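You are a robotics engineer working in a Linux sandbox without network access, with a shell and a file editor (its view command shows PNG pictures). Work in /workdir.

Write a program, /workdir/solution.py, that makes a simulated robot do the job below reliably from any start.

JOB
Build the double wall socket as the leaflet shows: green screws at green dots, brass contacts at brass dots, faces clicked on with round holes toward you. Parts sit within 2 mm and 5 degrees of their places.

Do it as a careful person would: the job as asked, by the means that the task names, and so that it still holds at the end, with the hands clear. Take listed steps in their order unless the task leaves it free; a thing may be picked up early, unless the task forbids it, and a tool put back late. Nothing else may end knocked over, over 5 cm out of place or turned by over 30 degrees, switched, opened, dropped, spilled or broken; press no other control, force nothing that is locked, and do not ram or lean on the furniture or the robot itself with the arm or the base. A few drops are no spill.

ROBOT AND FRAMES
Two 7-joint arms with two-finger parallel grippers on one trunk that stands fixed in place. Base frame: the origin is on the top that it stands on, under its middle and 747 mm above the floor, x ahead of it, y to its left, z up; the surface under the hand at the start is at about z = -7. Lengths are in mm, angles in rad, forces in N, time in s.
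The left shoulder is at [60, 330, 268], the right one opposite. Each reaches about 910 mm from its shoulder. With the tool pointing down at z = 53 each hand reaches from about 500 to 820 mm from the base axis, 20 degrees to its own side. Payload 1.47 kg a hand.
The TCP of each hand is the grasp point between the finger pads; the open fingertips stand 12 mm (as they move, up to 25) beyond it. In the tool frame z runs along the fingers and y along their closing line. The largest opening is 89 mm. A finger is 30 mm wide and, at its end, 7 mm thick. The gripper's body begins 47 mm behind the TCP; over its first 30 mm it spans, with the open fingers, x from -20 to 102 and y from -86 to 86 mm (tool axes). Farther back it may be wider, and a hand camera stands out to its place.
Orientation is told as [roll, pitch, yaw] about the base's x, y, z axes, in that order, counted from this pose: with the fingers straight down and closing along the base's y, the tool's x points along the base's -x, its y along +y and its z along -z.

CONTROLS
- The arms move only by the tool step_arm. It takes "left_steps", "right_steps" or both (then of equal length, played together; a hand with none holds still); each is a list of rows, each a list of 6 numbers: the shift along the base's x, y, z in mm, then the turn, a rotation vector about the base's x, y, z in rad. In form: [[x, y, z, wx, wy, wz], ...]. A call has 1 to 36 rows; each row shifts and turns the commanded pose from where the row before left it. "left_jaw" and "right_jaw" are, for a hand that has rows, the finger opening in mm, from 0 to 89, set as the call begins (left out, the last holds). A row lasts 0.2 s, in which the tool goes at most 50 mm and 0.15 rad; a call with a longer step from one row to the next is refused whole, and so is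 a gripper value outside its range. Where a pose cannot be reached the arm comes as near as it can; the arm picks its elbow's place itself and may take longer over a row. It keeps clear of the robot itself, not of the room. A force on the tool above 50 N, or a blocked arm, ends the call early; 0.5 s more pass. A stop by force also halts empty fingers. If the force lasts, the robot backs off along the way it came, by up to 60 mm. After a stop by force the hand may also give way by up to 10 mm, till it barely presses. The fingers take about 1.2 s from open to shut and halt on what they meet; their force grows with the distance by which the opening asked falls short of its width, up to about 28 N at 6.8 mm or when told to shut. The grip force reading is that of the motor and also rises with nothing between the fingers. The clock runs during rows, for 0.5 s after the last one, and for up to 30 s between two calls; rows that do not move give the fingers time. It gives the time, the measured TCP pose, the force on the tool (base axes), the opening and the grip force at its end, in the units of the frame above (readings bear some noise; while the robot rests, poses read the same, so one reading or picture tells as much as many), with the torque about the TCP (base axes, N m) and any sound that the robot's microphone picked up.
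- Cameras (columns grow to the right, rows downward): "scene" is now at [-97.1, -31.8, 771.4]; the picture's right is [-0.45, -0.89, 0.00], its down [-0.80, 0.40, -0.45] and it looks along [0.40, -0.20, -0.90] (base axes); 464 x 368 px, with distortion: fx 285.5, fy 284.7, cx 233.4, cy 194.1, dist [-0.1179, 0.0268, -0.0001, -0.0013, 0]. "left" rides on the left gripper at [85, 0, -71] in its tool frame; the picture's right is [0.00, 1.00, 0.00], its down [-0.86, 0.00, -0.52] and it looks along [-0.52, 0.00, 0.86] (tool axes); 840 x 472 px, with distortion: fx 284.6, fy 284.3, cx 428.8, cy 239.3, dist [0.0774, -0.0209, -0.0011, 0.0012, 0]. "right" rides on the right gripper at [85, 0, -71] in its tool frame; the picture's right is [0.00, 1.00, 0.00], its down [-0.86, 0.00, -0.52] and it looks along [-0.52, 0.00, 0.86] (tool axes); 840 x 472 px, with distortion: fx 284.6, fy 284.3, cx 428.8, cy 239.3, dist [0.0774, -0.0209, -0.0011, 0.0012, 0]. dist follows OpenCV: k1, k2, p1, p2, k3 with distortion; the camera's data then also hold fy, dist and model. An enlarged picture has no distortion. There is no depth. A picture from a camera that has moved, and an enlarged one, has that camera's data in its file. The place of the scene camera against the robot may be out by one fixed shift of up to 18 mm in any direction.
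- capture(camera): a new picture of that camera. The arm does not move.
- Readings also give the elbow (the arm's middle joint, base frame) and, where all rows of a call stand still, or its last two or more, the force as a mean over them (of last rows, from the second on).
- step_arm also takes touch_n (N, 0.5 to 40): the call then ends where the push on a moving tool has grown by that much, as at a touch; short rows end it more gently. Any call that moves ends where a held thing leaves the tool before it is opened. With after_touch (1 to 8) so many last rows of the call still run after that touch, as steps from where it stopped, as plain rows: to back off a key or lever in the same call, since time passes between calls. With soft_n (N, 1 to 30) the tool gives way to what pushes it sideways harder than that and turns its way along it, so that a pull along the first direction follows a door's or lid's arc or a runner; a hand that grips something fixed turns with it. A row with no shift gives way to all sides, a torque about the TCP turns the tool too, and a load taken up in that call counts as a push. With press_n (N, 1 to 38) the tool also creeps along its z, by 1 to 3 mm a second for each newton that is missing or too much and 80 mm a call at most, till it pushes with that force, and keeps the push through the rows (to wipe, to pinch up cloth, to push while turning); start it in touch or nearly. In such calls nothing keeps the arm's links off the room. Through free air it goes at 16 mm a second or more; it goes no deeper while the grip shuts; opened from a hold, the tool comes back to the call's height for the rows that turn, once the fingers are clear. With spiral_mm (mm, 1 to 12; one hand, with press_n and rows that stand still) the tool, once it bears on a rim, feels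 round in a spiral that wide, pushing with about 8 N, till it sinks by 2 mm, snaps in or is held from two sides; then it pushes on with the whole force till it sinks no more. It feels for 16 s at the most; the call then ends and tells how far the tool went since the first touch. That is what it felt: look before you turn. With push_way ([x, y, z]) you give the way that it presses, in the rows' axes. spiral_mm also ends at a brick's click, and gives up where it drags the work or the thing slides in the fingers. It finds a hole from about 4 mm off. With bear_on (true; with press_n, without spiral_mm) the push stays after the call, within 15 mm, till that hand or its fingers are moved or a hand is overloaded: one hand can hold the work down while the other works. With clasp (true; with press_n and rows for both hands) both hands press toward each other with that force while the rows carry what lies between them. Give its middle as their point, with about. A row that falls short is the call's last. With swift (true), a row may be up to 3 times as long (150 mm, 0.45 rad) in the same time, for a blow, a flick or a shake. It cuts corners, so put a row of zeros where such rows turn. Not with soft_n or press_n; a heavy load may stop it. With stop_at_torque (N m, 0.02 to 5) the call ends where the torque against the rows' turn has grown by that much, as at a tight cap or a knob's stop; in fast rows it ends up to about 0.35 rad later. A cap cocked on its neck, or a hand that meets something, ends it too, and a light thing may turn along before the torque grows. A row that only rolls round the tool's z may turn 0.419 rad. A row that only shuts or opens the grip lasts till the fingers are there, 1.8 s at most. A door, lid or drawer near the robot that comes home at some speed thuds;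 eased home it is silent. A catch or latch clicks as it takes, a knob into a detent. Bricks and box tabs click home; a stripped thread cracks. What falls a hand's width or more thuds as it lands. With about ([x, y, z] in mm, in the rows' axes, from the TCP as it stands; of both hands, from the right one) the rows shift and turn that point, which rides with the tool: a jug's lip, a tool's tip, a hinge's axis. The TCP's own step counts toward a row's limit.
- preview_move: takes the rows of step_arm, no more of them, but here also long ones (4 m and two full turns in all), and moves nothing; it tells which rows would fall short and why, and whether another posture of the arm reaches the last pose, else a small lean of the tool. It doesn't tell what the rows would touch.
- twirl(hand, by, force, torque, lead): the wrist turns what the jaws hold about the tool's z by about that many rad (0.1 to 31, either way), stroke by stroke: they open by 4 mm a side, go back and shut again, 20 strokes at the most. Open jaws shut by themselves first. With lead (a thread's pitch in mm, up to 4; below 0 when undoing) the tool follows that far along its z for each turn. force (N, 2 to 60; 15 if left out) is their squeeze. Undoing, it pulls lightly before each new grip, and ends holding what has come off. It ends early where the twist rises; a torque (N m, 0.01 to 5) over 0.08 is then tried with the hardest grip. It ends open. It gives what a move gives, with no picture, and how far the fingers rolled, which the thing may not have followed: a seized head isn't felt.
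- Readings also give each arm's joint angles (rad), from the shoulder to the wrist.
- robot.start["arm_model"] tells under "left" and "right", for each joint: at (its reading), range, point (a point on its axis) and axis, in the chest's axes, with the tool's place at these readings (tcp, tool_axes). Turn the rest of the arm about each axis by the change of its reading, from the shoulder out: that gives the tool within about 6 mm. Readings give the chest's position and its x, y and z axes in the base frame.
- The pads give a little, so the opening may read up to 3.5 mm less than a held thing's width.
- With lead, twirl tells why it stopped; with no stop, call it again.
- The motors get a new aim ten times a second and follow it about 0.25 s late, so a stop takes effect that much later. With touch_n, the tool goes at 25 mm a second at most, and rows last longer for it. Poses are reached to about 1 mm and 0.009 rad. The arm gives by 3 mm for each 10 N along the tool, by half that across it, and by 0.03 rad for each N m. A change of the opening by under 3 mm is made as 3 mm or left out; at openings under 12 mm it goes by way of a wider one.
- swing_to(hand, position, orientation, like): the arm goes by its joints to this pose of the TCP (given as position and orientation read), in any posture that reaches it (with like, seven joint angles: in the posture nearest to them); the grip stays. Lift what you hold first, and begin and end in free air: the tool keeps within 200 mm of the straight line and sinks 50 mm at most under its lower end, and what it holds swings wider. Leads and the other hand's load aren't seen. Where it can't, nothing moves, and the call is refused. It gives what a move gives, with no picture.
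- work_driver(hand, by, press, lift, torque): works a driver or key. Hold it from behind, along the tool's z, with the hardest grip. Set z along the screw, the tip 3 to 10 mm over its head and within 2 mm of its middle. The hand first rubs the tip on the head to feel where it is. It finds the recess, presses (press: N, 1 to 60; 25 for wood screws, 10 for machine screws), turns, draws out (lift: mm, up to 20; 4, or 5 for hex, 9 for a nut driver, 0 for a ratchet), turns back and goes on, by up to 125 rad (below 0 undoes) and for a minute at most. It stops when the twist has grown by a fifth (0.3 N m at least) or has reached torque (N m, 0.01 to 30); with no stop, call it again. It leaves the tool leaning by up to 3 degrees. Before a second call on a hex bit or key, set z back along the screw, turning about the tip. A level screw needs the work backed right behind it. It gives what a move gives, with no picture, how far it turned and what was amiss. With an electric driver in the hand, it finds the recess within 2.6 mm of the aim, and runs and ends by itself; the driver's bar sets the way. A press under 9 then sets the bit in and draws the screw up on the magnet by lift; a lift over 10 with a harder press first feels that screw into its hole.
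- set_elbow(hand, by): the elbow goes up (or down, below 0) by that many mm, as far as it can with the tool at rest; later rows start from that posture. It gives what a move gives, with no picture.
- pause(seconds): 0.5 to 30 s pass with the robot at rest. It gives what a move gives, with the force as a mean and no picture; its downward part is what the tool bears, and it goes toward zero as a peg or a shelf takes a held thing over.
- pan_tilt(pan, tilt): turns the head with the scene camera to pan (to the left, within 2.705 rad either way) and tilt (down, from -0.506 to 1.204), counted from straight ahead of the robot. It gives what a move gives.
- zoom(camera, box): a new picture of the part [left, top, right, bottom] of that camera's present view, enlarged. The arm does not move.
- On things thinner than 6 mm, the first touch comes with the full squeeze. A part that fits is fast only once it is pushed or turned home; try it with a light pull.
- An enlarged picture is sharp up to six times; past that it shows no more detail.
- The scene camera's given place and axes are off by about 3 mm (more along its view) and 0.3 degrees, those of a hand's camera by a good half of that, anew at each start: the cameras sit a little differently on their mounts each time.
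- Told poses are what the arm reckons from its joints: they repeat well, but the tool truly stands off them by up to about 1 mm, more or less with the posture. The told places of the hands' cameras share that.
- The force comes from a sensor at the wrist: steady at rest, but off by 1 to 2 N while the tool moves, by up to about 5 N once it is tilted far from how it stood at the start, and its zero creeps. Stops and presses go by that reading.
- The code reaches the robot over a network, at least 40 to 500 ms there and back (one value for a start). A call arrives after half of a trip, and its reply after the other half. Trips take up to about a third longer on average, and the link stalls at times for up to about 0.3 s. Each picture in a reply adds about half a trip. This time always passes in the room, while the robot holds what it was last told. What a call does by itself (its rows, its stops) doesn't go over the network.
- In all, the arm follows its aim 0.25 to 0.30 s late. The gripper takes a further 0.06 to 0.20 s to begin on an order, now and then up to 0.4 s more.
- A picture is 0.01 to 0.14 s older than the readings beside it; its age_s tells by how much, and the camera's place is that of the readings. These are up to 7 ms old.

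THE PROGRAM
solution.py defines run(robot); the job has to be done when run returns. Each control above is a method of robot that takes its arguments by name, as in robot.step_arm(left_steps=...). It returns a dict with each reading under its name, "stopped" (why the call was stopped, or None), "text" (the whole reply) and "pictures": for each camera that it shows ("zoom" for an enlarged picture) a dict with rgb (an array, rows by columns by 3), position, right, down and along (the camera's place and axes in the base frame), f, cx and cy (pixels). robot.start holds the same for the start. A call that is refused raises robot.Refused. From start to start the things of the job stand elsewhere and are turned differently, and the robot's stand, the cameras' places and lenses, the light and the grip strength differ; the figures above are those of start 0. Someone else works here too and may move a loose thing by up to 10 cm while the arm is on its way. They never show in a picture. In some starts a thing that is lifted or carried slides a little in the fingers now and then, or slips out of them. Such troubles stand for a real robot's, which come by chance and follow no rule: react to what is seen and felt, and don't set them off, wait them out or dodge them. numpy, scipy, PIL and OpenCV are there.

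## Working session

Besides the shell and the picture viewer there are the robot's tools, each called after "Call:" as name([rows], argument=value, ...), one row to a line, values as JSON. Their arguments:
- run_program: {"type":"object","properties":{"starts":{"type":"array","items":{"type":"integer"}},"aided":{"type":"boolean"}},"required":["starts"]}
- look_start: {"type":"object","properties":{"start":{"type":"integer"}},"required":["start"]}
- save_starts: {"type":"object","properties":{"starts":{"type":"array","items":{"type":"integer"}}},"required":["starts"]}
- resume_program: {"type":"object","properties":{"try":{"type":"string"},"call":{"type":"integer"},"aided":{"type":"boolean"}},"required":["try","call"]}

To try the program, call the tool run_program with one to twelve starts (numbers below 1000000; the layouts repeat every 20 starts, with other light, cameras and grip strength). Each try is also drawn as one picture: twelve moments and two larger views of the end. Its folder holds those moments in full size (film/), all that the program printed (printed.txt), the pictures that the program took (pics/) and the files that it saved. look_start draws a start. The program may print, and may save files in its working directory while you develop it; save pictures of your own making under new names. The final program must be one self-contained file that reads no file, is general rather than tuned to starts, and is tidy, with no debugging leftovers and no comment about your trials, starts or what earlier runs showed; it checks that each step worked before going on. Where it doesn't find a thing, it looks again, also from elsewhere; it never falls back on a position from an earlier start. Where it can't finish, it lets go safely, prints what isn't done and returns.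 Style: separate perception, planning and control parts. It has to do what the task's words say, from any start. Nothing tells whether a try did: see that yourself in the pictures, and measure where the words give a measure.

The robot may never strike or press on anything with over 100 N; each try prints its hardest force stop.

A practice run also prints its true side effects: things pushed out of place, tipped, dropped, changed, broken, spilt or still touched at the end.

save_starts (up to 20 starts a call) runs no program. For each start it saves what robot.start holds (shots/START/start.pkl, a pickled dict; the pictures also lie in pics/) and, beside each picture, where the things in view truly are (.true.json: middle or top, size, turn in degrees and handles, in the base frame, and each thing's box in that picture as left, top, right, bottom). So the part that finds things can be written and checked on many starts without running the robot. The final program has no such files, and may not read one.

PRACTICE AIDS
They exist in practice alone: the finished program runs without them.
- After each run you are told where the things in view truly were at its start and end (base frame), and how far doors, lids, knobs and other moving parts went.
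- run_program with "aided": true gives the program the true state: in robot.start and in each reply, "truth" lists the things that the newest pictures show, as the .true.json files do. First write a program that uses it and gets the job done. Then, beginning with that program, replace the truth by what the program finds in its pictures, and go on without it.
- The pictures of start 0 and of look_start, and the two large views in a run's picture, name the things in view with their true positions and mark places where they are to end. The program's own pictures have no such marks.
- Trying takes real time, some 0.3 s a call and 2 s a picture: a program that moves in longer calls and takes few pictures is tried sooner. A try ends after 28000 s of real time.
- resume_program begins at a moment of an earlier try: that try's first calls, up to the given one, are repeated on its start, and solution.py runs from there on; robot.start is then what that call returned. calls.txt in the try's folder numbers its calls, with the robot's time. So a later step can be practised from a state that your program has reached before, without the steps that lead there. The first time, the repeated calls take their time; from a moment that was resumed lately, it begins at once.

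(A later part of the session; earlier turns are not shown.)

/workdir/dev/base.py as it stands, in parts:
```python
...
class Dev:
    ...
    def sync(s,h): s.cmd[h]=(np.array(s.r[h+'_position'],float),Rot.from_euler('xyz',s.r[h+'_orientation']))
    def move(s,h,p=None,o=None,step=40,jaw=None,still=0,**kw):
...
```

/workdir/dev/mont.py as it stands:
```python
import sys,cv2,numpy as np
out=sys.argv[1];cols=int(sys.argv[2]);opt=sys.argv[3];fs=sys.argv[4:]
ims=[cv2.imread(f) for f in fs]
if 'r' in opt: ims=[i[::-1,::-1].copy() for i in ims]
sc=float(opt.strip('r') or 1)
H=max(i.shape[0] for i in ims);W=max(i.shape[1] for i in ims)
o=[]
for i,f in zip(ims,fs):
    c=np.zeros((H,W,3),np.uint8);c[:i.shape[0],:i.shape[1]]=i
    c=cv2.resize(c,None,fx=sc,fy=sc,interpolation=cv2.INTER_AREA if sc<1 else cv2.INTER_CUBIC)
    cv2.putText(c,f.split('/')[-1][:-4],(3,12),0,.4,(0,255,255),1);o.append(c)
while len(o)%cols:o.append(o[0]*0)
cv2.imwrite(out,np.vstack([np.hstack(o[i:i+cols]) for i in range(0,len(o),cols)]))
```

View /workdir/view/a.png

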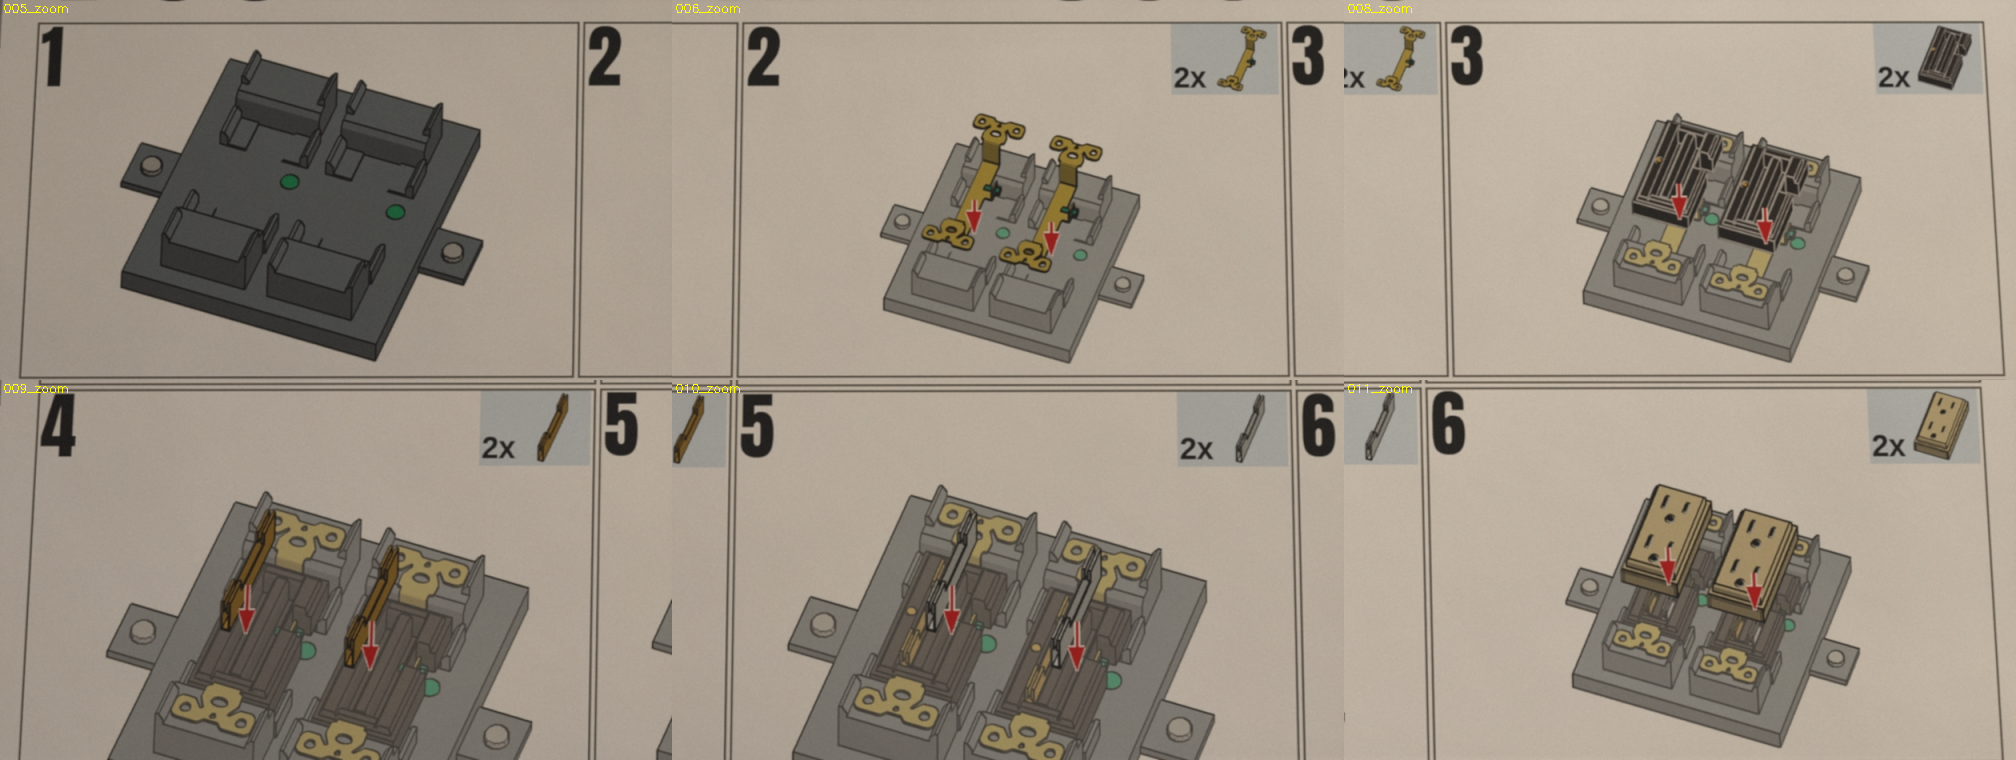

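View /workdir/view/b.png

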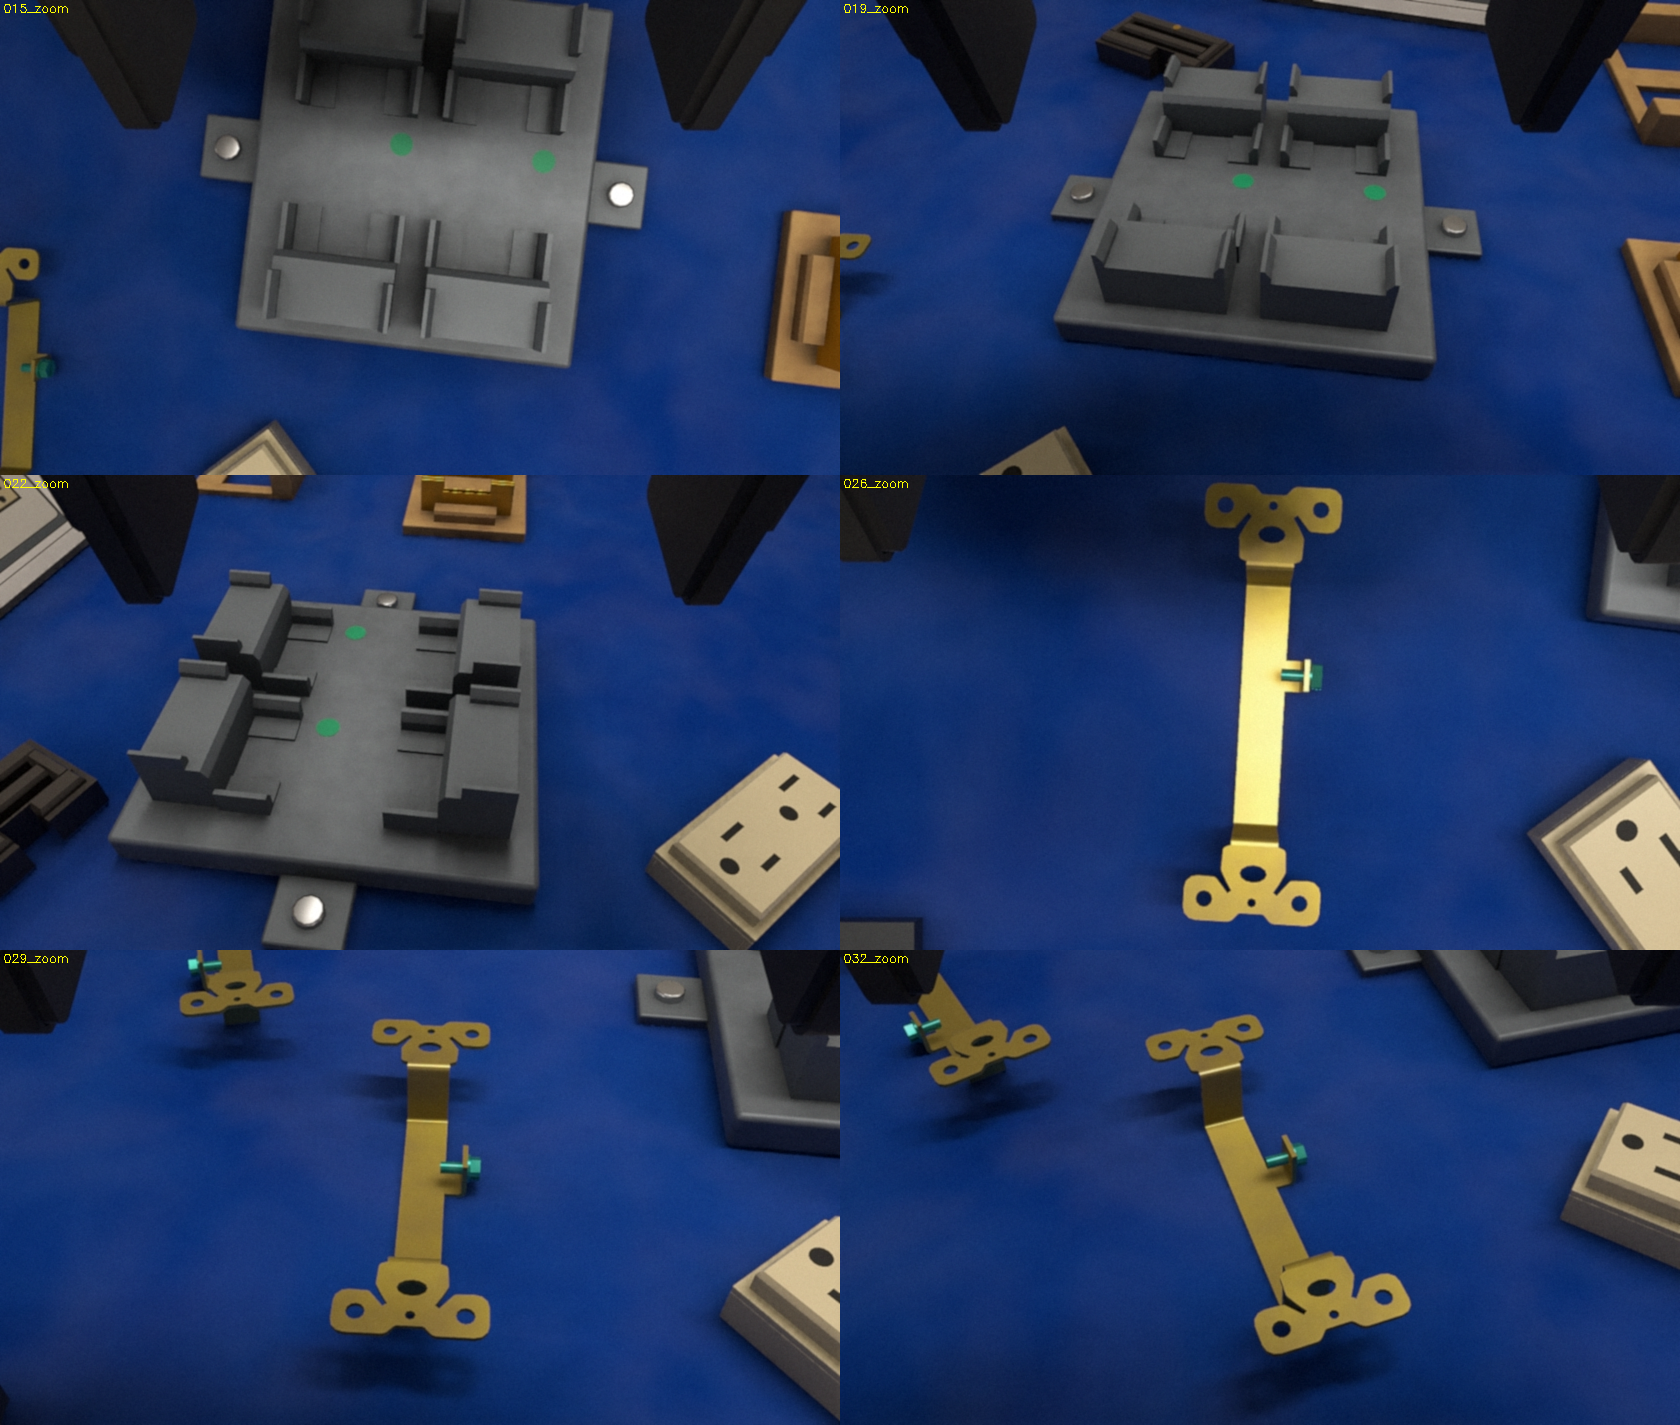

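View /workdir/view/c.png

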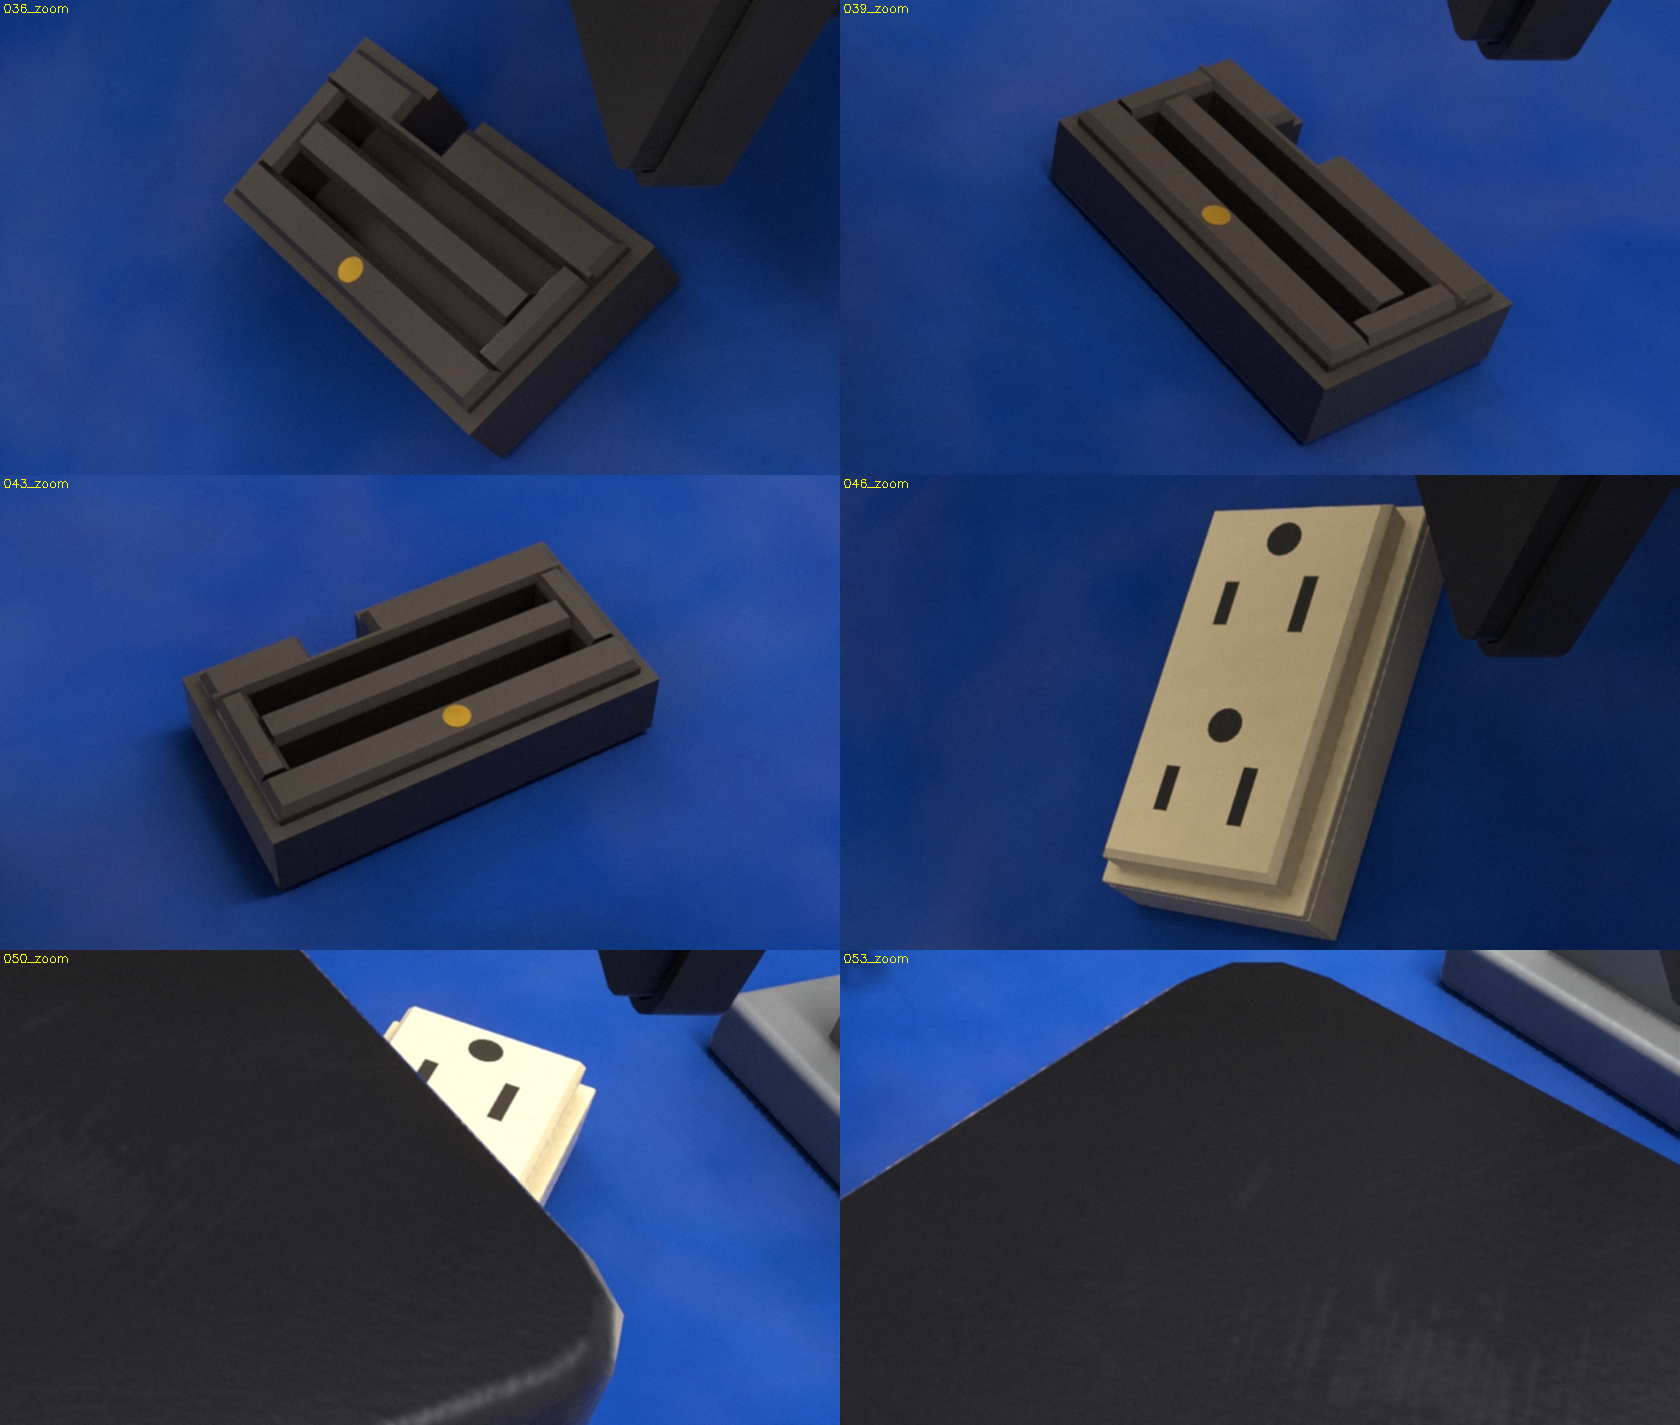

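View /workdir/view/d.png

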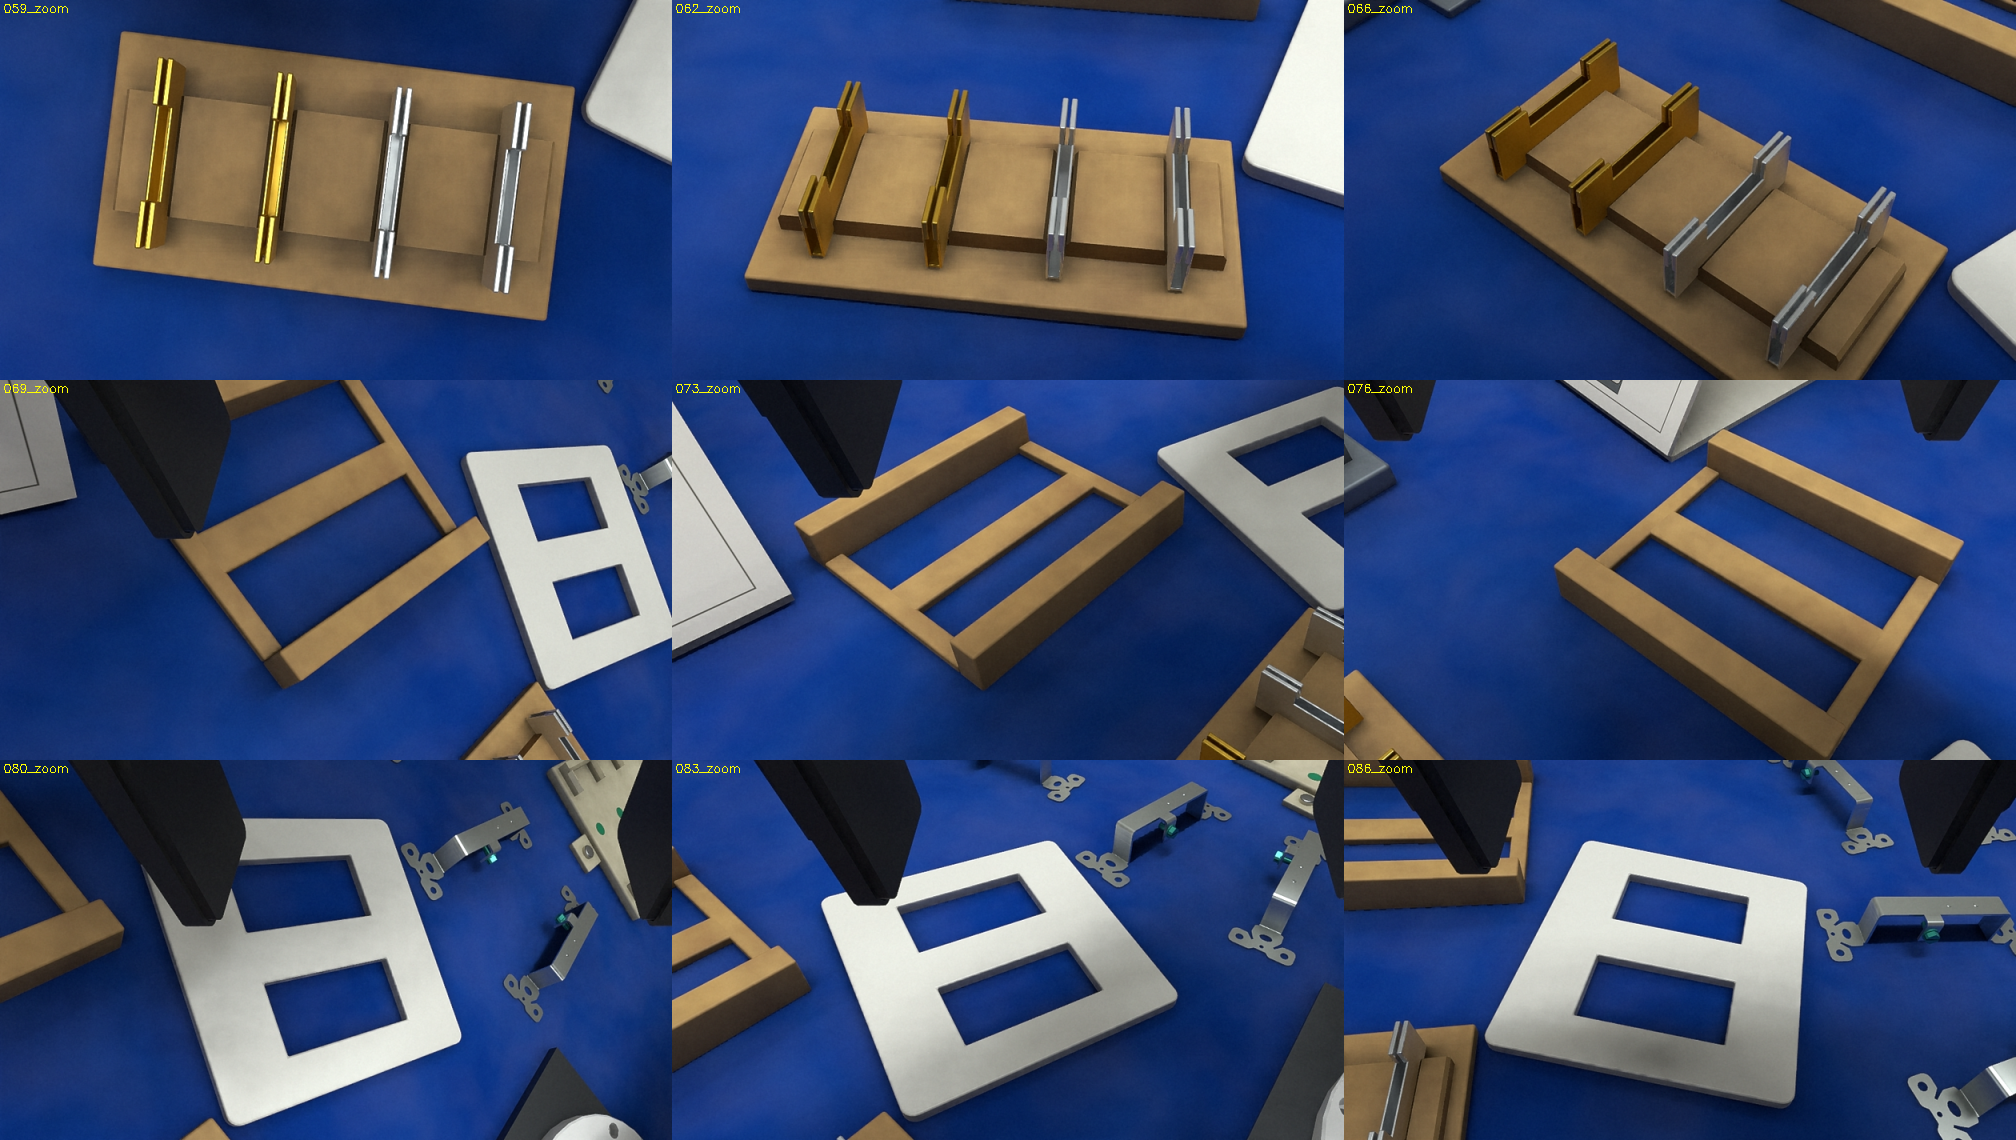

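```bash
cd /workdir
cat dev/base.py > solution.py; cat >> solution.py <<'E'
def show(r):
    print({k:v for k,v in r.items() if k not in('truth','pictures')})
def run(robot):
    d=Dev(robot)
    print(robot.start['truth'][:2] if isinstance(robot.start['truth'],list) else str(robot.start['truth'])[:600])
    show(robot.preview_move(left_steps=[[-200,0,-250,0,0,0],[0,0,0,0,0,-2],[0,0,0,0,0,4]]))
    show(robot.preview_move(left_steps=[[-200,-150,-200,0,0,0],[-200,0,0,0,0,0]]))
    show(robot.preview_move(left_steps=[[-100,0,-200,0,0,0]]))
    show(robot.preview_move(right_steps=[[0,0,-280,0,0,0],[-350,20,0,0,0,0]]))
    show(robot.preview_move(right_steps=[[0,380,0,0,0,0]]))
    r=robot.swing_to(hand='right',position=[300,-600,350],orientation=[0,0,0]); print(r['text'])
    r=robot.swing_to(hand='right',position=[68,-730,350],orientation=[0,0,0],like=[-1.531,-0.26,-0.016,1.96,-0.005,1.443,1.597]); print(r['text'])
    d.r=r;d.sync('right')
    d.move('left',[330,60,250],[0,-0.5,1.57]);d.move('left',[300,0,250],[0,-0.7,3.1]); robot.capture(camera='left')
    d.sync('left')
    d.move('left',[220,-150,250],[0,-0.7,2.5]); robot.capture(camera='left')
    d.sync('left')
    d.move('left',[250,-150,150],[0,0,3.0]); robot.capture(camera='left')
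    d.sync('left')
    for x,y in ((51,-207),(2,-169),(70,-225),(141,-402),(102,-244),(112,-144),(132,43),(158,-493)):
        for yaw in (3.0,2.0,1.0,0,4.0):
            r=robot.preview_move(left_steps=[[0,y+150,-50,0,0,yaw-3.0],[x-250,0,0,0,0,0],[0,0,-80,0,0,0]])
            print(x,y,yaw,r['text'][:250].replace('\n',' | '))
E
```

```text
(no output)
```

Call:
run_program(starts=[8], aided=true)

```text
start 8: the program ran to its end; ended at 21 s after 54 calls; force stops 0; side effects: none; picture: runs/005_start8/film.png
truly, at the start (base frame, mm): socket bracket middle [197.0, 174.0, 5.0], turned -3.0 degrees; socket back middle [390.0, 343.0, 3.0], turned 95.0 degrees; tinned contact middle [222.0, -190.0, 10.0], turned -7.0 degrees; socket bracket middle [308.0, 239.0, 5.0], turned -168.0 degrees; socket back middle [391.0, 70.0, 3.0], turned -121.0 degrees; brass contact middle [226.0, -161.0, 10.0], turned -7.0 degrees; tinned contact middle [219.0, -220.0, 10.0], turned -7.0 degrees; wall plate middle [269.0, -321.0, -3.0], turned 154.0 degrees; socket face middle [51.0, -207.0, 4.0], turned -163.0 degrees; socket face middle [148.0, 71.0, 4.0], turned -144.0 degrees; leaflet middle [564.0, 28.0, 127.0], turned -107.0 degrees; zinc bracket middle [372.0, -446.0, 5.0], turned 7.0 degrees; zinc bracket middle [257.0, -447.0, 5.0], turned 80.0 degrees; zinc bracket middle [366.0, -535.0, 5.0], turned -179.0 degrees; zinc bracket middle [177.0, -449.0, 5.0], turned -86.0 degrees
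truly, at the end (base frame, mm): socket bracket middle [197.0, 174.0, 5.0], turned -3.0 degrees; socket back middle [390.0, 343.0, 3.0], turned 95.0 degrees; brass contact middle [230.0, -131.0, 10.0], turned -7.0 degrees; tinned contact middle [222.0, -190.0, 10.0], turned -7.0 degrees; socket bracket middle [308.0, 239.0, 5.0], turned -168.0 degrees; socket back middle [391.0, 70.0, 3.0], turned -121.0 degrees; brass contact middle [226.0, -161.0, 10.0], turned -7.0 degrees; tinned contact middle [219.0, -220.0, 10.0], turned -7.0 degrees; wall plate middle [269.0, -321.0, -3.0], turned 154.0 degrees; socket face middle [51.0, -207.0, 4.0], turned -163.0 degrees; socket face middle [148.0, 71.0, 4.0], turned -144.0 degrees; zinc bracket middle [257.0, -447.0, 5.0], turned 80.0 degrees; zinc bracket middle [177.0, -449.0, 5.0], turned -86.0 degrees; zinc bracket middle [372.0, -446.0, 5.0], turned 7.0 degrees; leaflet middle [564.0, 28.0, 127.0], turned -107.0 degrees; zinc bracket middle [366.0, -535.0, 5.0], turned -179.0 degrees
-402 0 left hand would fall short: row 1, 2, 3 (row 1: the arm would meet the other arm; short by 47.0 mm and 0.559 rad; no clear posture reaches the last pose from here)
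141 -402 4.0 left hand would fall short: row 1, 2, 3 (row 1: the arm is stretched; short by 49.0 mm and 0.192 rad; no clear posture reaches the last pose from here)
102 -244 3.0 left hand would fall short: row 2, 3 (row 2: the arm would meet the other arm; short by 109.0 mm and 0.0 rad; no clear posture reaches the last pose from here)
102 -244 2.0 left hand would fall short: row 2, 3 (row 2: the arm would meet the other arm; short by 111.0 mm and 0.0 rad; no clear posture reaches the last pose from here)
102 -244 1.0 left hand would fall short: row 2, 3 (row 2: the arm would meet the other arm; short by 109.0 mm and 0.0 rad; no clear posture reaches the last pose from here)
102 -244 0 left hand would fall short: row 2, 3 (row 2: the arm would meet the other arm; short by 109.0 mm and 0.0 rad; no clear posture reaches the last pose from here)
102 -244 4.0 left hand would fall short: row 2, 3 (row 2: the arm would meet the other arm; short by 109.0 mm and 0.0 rad; no clear posture reaches the last pose from here; it does with the tool turned by [-0.524, -0.035, 0.0] rad about the base axes)
112 -144 3.0 every row is in reach
112 -144 2.0 every row is in reach
112 -144 1.0 every row is in reach
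112 -144 0 every row is in reach
112 -144 4.0 every row is in reach
132 43 3.0 every row is in reach
132 43 2.0 every row is in reach
132 43 1.0 every row is in reach
132 43 0 every row is in reach
132 43 4.0 every row is in reach
158 -493 3.0 left hand would fall short: row 1, 2, 3 (row 1: the arm would meet the other arm; short by 195.0 mm and 0.0 rad; no clear posture reaches the last pose from here)
158 -493 2.0 left hand would fall short: row 1, 2, 3 (row 1: the arm would meet the other arm; short by 149.0 mm and 0.419 rad; no clear posture reaches the last pose from here)
158 -493 1.0 left hand would fall short: row 1, 2, 3 (row 1: the arm would meet the other arm; short by 140.0 mm and 0.803 rad; no clear posture reaches the last pose from here)
158 -493 0 left hand would fall short: row 1, 2, 3 (row 1: the arm would meet the other arm; short by 206.0 mm and 1.798 rad; no clear posture reaches the last pose from here)
158 -493 4.0 left hand would fall short: row 1, 2, 3 (row 1: the arm would meet the other arm; short by 190.0 mm and 0.559 rad; no clear posture reaches the last pose from here)
```

```bash
cd /workdir && R=$(ls -d runs/* | tail -1); grep -v -e ^left_ -e ^chest -e ^head $R/printed.txt | head -60
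```

```text
[{'name': 'socket bracket', 'centre': [197.0, 174.0, 5.0], 'size': [106.0, 33.0, 20.0], 'yaw': -3.0, 'tilt': 180, 'foot_top_z': [-5.0, 15.0]}, {'name': 'socket back', 'centre': [390.0, 343.0, 3.0], 'size': [63.0, 34.0, 16.0], 'yaw': 95.0, 'tilt': 0, 'foot_top_z': [-5.0, 11.0]}]
{'stopped': None, 'text': 'left hand would fall short: row 2, 3 (row 2: joint 2, 7 at its end (1 is at the shoulder); short by 1.0 mm and 0.367 rad; another posture of the arm reaches the last pose)', 'left hand would fall short': 'row 2, 3 (row 2: joint 2, 7 at its end (1 is at the shoulder); short by 1.0 mm and 0.367 rad; another posture of the arm reaches the last pose)'}
{'stopped': None, 'text': "left hand would fall short: row 2 (row 2: the arm would meet the robot's body; short by 75.0 mm and 0.0 rad; no clear posture reaches the last pose from here; it does with the tool turned by [-0.192, 0.192, 0.0] rad about the base axes)", 'left hand would fall short': "row 2 (row 2: the arm would meet the robot's body; short by 75.0 mm and 0.0 rad; no clear posture reaches the last pose from here; it does with the tool turned by [-0.192, 0.192, 0.0] rad about the base axes)"}
{'stopped': None, 'text': 'every row is in reach', 'every row is in reach': ''}
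{'stopped': None, 'text': 'right hand would fall short: row 2 (row 2: joint 4 at its end (1 is at the shoulder); short by 142.0 mm and 0.0 rad; no clear posture reaches the last pose from here; it does with the tool turned by [-0.524, 0.0, 0.0] rad about the base axes)', 'right hand would fall short': 'row 2 (row 2: joint 4 at its end (1 is at the shoulder); short by 142.0 mm and 0.0 rad; no clear posture reaches the last pose from here; it does with the tool turned by [-0.524, 0.0, 0.0] rad about the base axes)'}
{'stopped': None, 'text': 'right hand would fall short: row 1 (row 1: the arm would meet the other arm; short by 61.0 mm and 0.0 rad; no clear posture reaches the last pose from here; it does with the tool turned by [0.367, 0.367, 0.0] rad about the base axes)', 'right hand would fall short': 'row 1 (row 1: the arm would meet the other arm; short by 61.0 mm and 0.0 rad; no clear posture reaches the last pose from here; it does with the tool turned by [0.367, 0.367, 0.0] rad about the base axes)'}
time_s: 5.7
right_position: [299.8, -599.9, 350.3]
right_orientation: [-0.002, 0.0, -0.004]
right_ft_force: [0.4, -0.3, -0.1]
right_moment: [0.06, 0.06, -0.01]
right_opening: 88.8
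right_grasp_force: 0.1
right_joint angles: [-2.328, -0.932, 0.883, 2.019, 0.686, 1.77, 1.607]
right_elbow: [236.9, -202.0, 469.9]
time_s: 7.6
right_position: [68.1, -730.5, 349.6]
right_orientation: [0.005, 0.002, 0.003]
right_ft_force: [0.3, -0.3, -0.2]
right_moment: [0.06, 0.05, -0.01]
right_opening: 88.8
right_grasp_force: 0.0
right_joint angles: [-1.496, -0.258, -0.045, 1.96, -0.012, 1.445, 1.6]
right_elbow: [56.1, -305.9, 565.0]
left -> [330.  60. 250.] at [329.6, 60.5, 249.2] [0.0, -0.501, 1.573] F [0.4, 0.1, -0.7] open 88.8 0.0 q [0.857, 0.017, 0.108, 1.957, -0.279, 1.59, -0.548] None []
left -> [300.   0. 250.] at [300.0, 0.6, 249.9] [0.0, -0.698, 3.105] F [0.2, 0.2, 0.0] open 88.8 0.1 q [0.726, 0.206, -0.042, 1.772, 0.414, 1.738, 0.595] None []
left -> [ 220. -150.  250.] at [220.7, -149.0, 249.8] [-0.002, -0.7, 2.499] F [0.5, 0.1, 0.1] open 88.8 0.1 q [1.018, 0.71, 0.127, 1.016, 0.258, 2.037, 0.541] None []
left -> [ 250. -150.  150.] at [250.3, -149.8, 149.3] [-0.002, -0.004, 3.0] F [-0.1, 0.1, 0.3] open 88.8 0.1 q [1.183, 0.239, 0.009, 1.976, 0.0, 0.929, 1.051] None []
51 -207 3.0 left hand would fall short: row 2, 3 (row 2: the arm would meet the other arm; short by 132.0 mm and 0.0 rad; no clear posture reaches the last pose from here; it does with the tool turned by [-0.524, 0.07, 0.0] rad about the base axes)
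51 -207 2.0 left hand would fall short: row 2, 3 (row 2: the arm would meet the other arm; short by 132.0 mm and 0.0 rad; no clear posture reaches the last pose from here; it does with the tool turned by [-0.471, -0.209, 0.0] rad about the base axes)
51 -207 1.0 left hand would fall short: row 2, 3 (row 2: the arm would meet the other arm; short by 131.0 mm and 0.0 rad; no clear posture reaches the last pose from here; it does with the tool turned by [-0.262, -0.052, 0.0] rad about the base axes)
51 -207 0 left hand would fall short: row 2, 3 (row 2: the arm would meet the other arm; short by 131.0 mm and 0.0 rad; no clear posture reaches the last pose from here; it does with the tool turned by [-0.524, 0.0, 0.0] rad about the base axes)
51 -207 4.0 left hand would fall short: row 2, 3 (row 2: the arm would meet the other arm; short by 132.0 mm and 0.0 rad; another posture of the arm reaches the last pose)
2 -169 3.0 every row is in reach
2 -169 2.0 left hand would fall short: row 2, 3 (row 2: the arm would meet the other arm; short by 59.0 mm and 0.0 rad; no clear posture reaches the last pose from here; it does with the tool turned by [-0.087, -0.244, 0.0] rad about the base axes)
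2 -169 1.0 left hand would fall short: row 2, 3 (row 2: the arm would meet the other arm; short by 132.0 mm and 0.0 rad; another posture of the arm reaches the last pose)
2 -169 0 every row is in reach
2 -169 4.0 every row is in reach
70 -225 3.0 left hand would fall short: row 2, 3 (row 2: the arm would meet the other arm; short by 131.0 mm and 0.0 rad; no clear posture reaches the last pose from here)
70 -225 2.0 left hand would fall short: row 2, 3 (row 2: the arm would meet the other arm; short by 131.0 mm and 0.0 rad; no clear posture reaches the last pose from here; it does with the tool turned by [-0.489, 0.192, 0.0] rad about the base axes)
70 -225 1.0 left hand would fall short: row 2, 3 (row 2: the arm would meet the other arm; short by 132.0 mm and 0.0 rad; no clear posture reaches the last pose from here; it does with the tool turned by [-0.506, -0.105, 0.0] rad about the base axes)
70 -225 0 left hand would fall short: row 2, 3 (row 2: the arm would meet the other arm; short by 132.0 mm and 0.0 rad; no clear posture reaches the last pose from here)
70 -225 4.0 left hand would fall short: row 2, 3 (row 2: the arm would meet the other arm; short by 131.0 mm and 0.0 rad; no clear posture reaches the last pose from here; it does with the tool turned by [-0.401, 0.349, 0.0] rad about the base axes)
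141 -402 3.0 left hand would fall short: row 1, 2, 3 (row 1: the arm would meet the other arm; short by 54.0 mm and 0.0 rad; no clear posture reaches the last pose from here)
141 -402 2.0 left hand would fall short: row 1, 2, 3 (row 1: the arm is stretched; short by 49.0 mm and 0.192 rad; no clear posture reaches the last pose from here)
141 -402 1.0 left hand would fall short: row 1, 2, 3 (row 1: the arm would meet the other arm; short by 112.0 mm and 0.873 rad; no clear posture reaches the last pose from here)
141 -402 0 left hand would fall short: row 1, 2, 3 (row 1: the arm would meet the other arm; short by 47.0 mm and 0.559 rad; no clear posture reaches the last pose from here)
141 -402 4.0 left hand would fall short: row 1, 2, 3 (row 1: the arm is stretched; short by 49.0 mm and 0.192 rad; no clear posture reaches the last pose from here)
102 -244 3.0 left hand would fall short: row 2, 3 (row 2: the arm would meet the other arm; short by 109.0 mm and 0.0 rad; no clear posture reaches the last pose from here)
102 -244 2.0 left hand would fall short: row 2, 3 (row 2: the arm would meet the other arm; short by 111.0 mm and 0.0 rad; no clear posture reaches the last pose from here)
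102 -244 1.0 left hand would fall short: row 2, 3 (row 2: the arm would meet the other arm; short by 109.0 mm and 0.0 rad; no clear posture reaches the last pose from here)
102 -244 0 left hand would fall short: row 2, 3 (row 2: the arm would meet the other arm; short by 109.0 mm and 0.0 rad; no clear posture reaches the last pose from here)
102 -244 4.0 left hand would fall short: row 2, 3 (row 2: the arm would meet the other arm; short by 109.0 mm and 0.0 rad; no clear posture reaches the last pose from here; it does with the tool turned by [-0.524, -0.035, 0.0] rad about the base axes)
112 -144 3.0 every row is in reach
112 -144 2.0 every row is in reach
112 -144 1.0 every row is in reach
112 -144 0 every row is in reach
112 -144 4.0 every row is in reach
132 43 3.0 every row is in reach
132 43 2.0 every row is in reach
```

```bash
cd /workdir && R=$(ls -d runs/* | tail -1); ls $R/pics $R/film; F=($R/pics/*left.png); python3 dev/mont.py view/a.png 2 r0.9 ${F[@]:1:3}
```

```text
runs/005_start8/film:
00_0s.png
01_0s.png
02_6s.png
03_6s.png
04_6s.png
05_14s.png
06_14s.png
07_19s.png
08_19s.png
09_19s.png
10_21s.png
11_21s.png

runs/005_start8/pics:
000_left.json
000_left.png
000_right.json
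000_right.png
000_scene.json
000_scene.png
012_left.json
012_left.png
014_left.json
014_left.png
017_left.json
017_left.png
```

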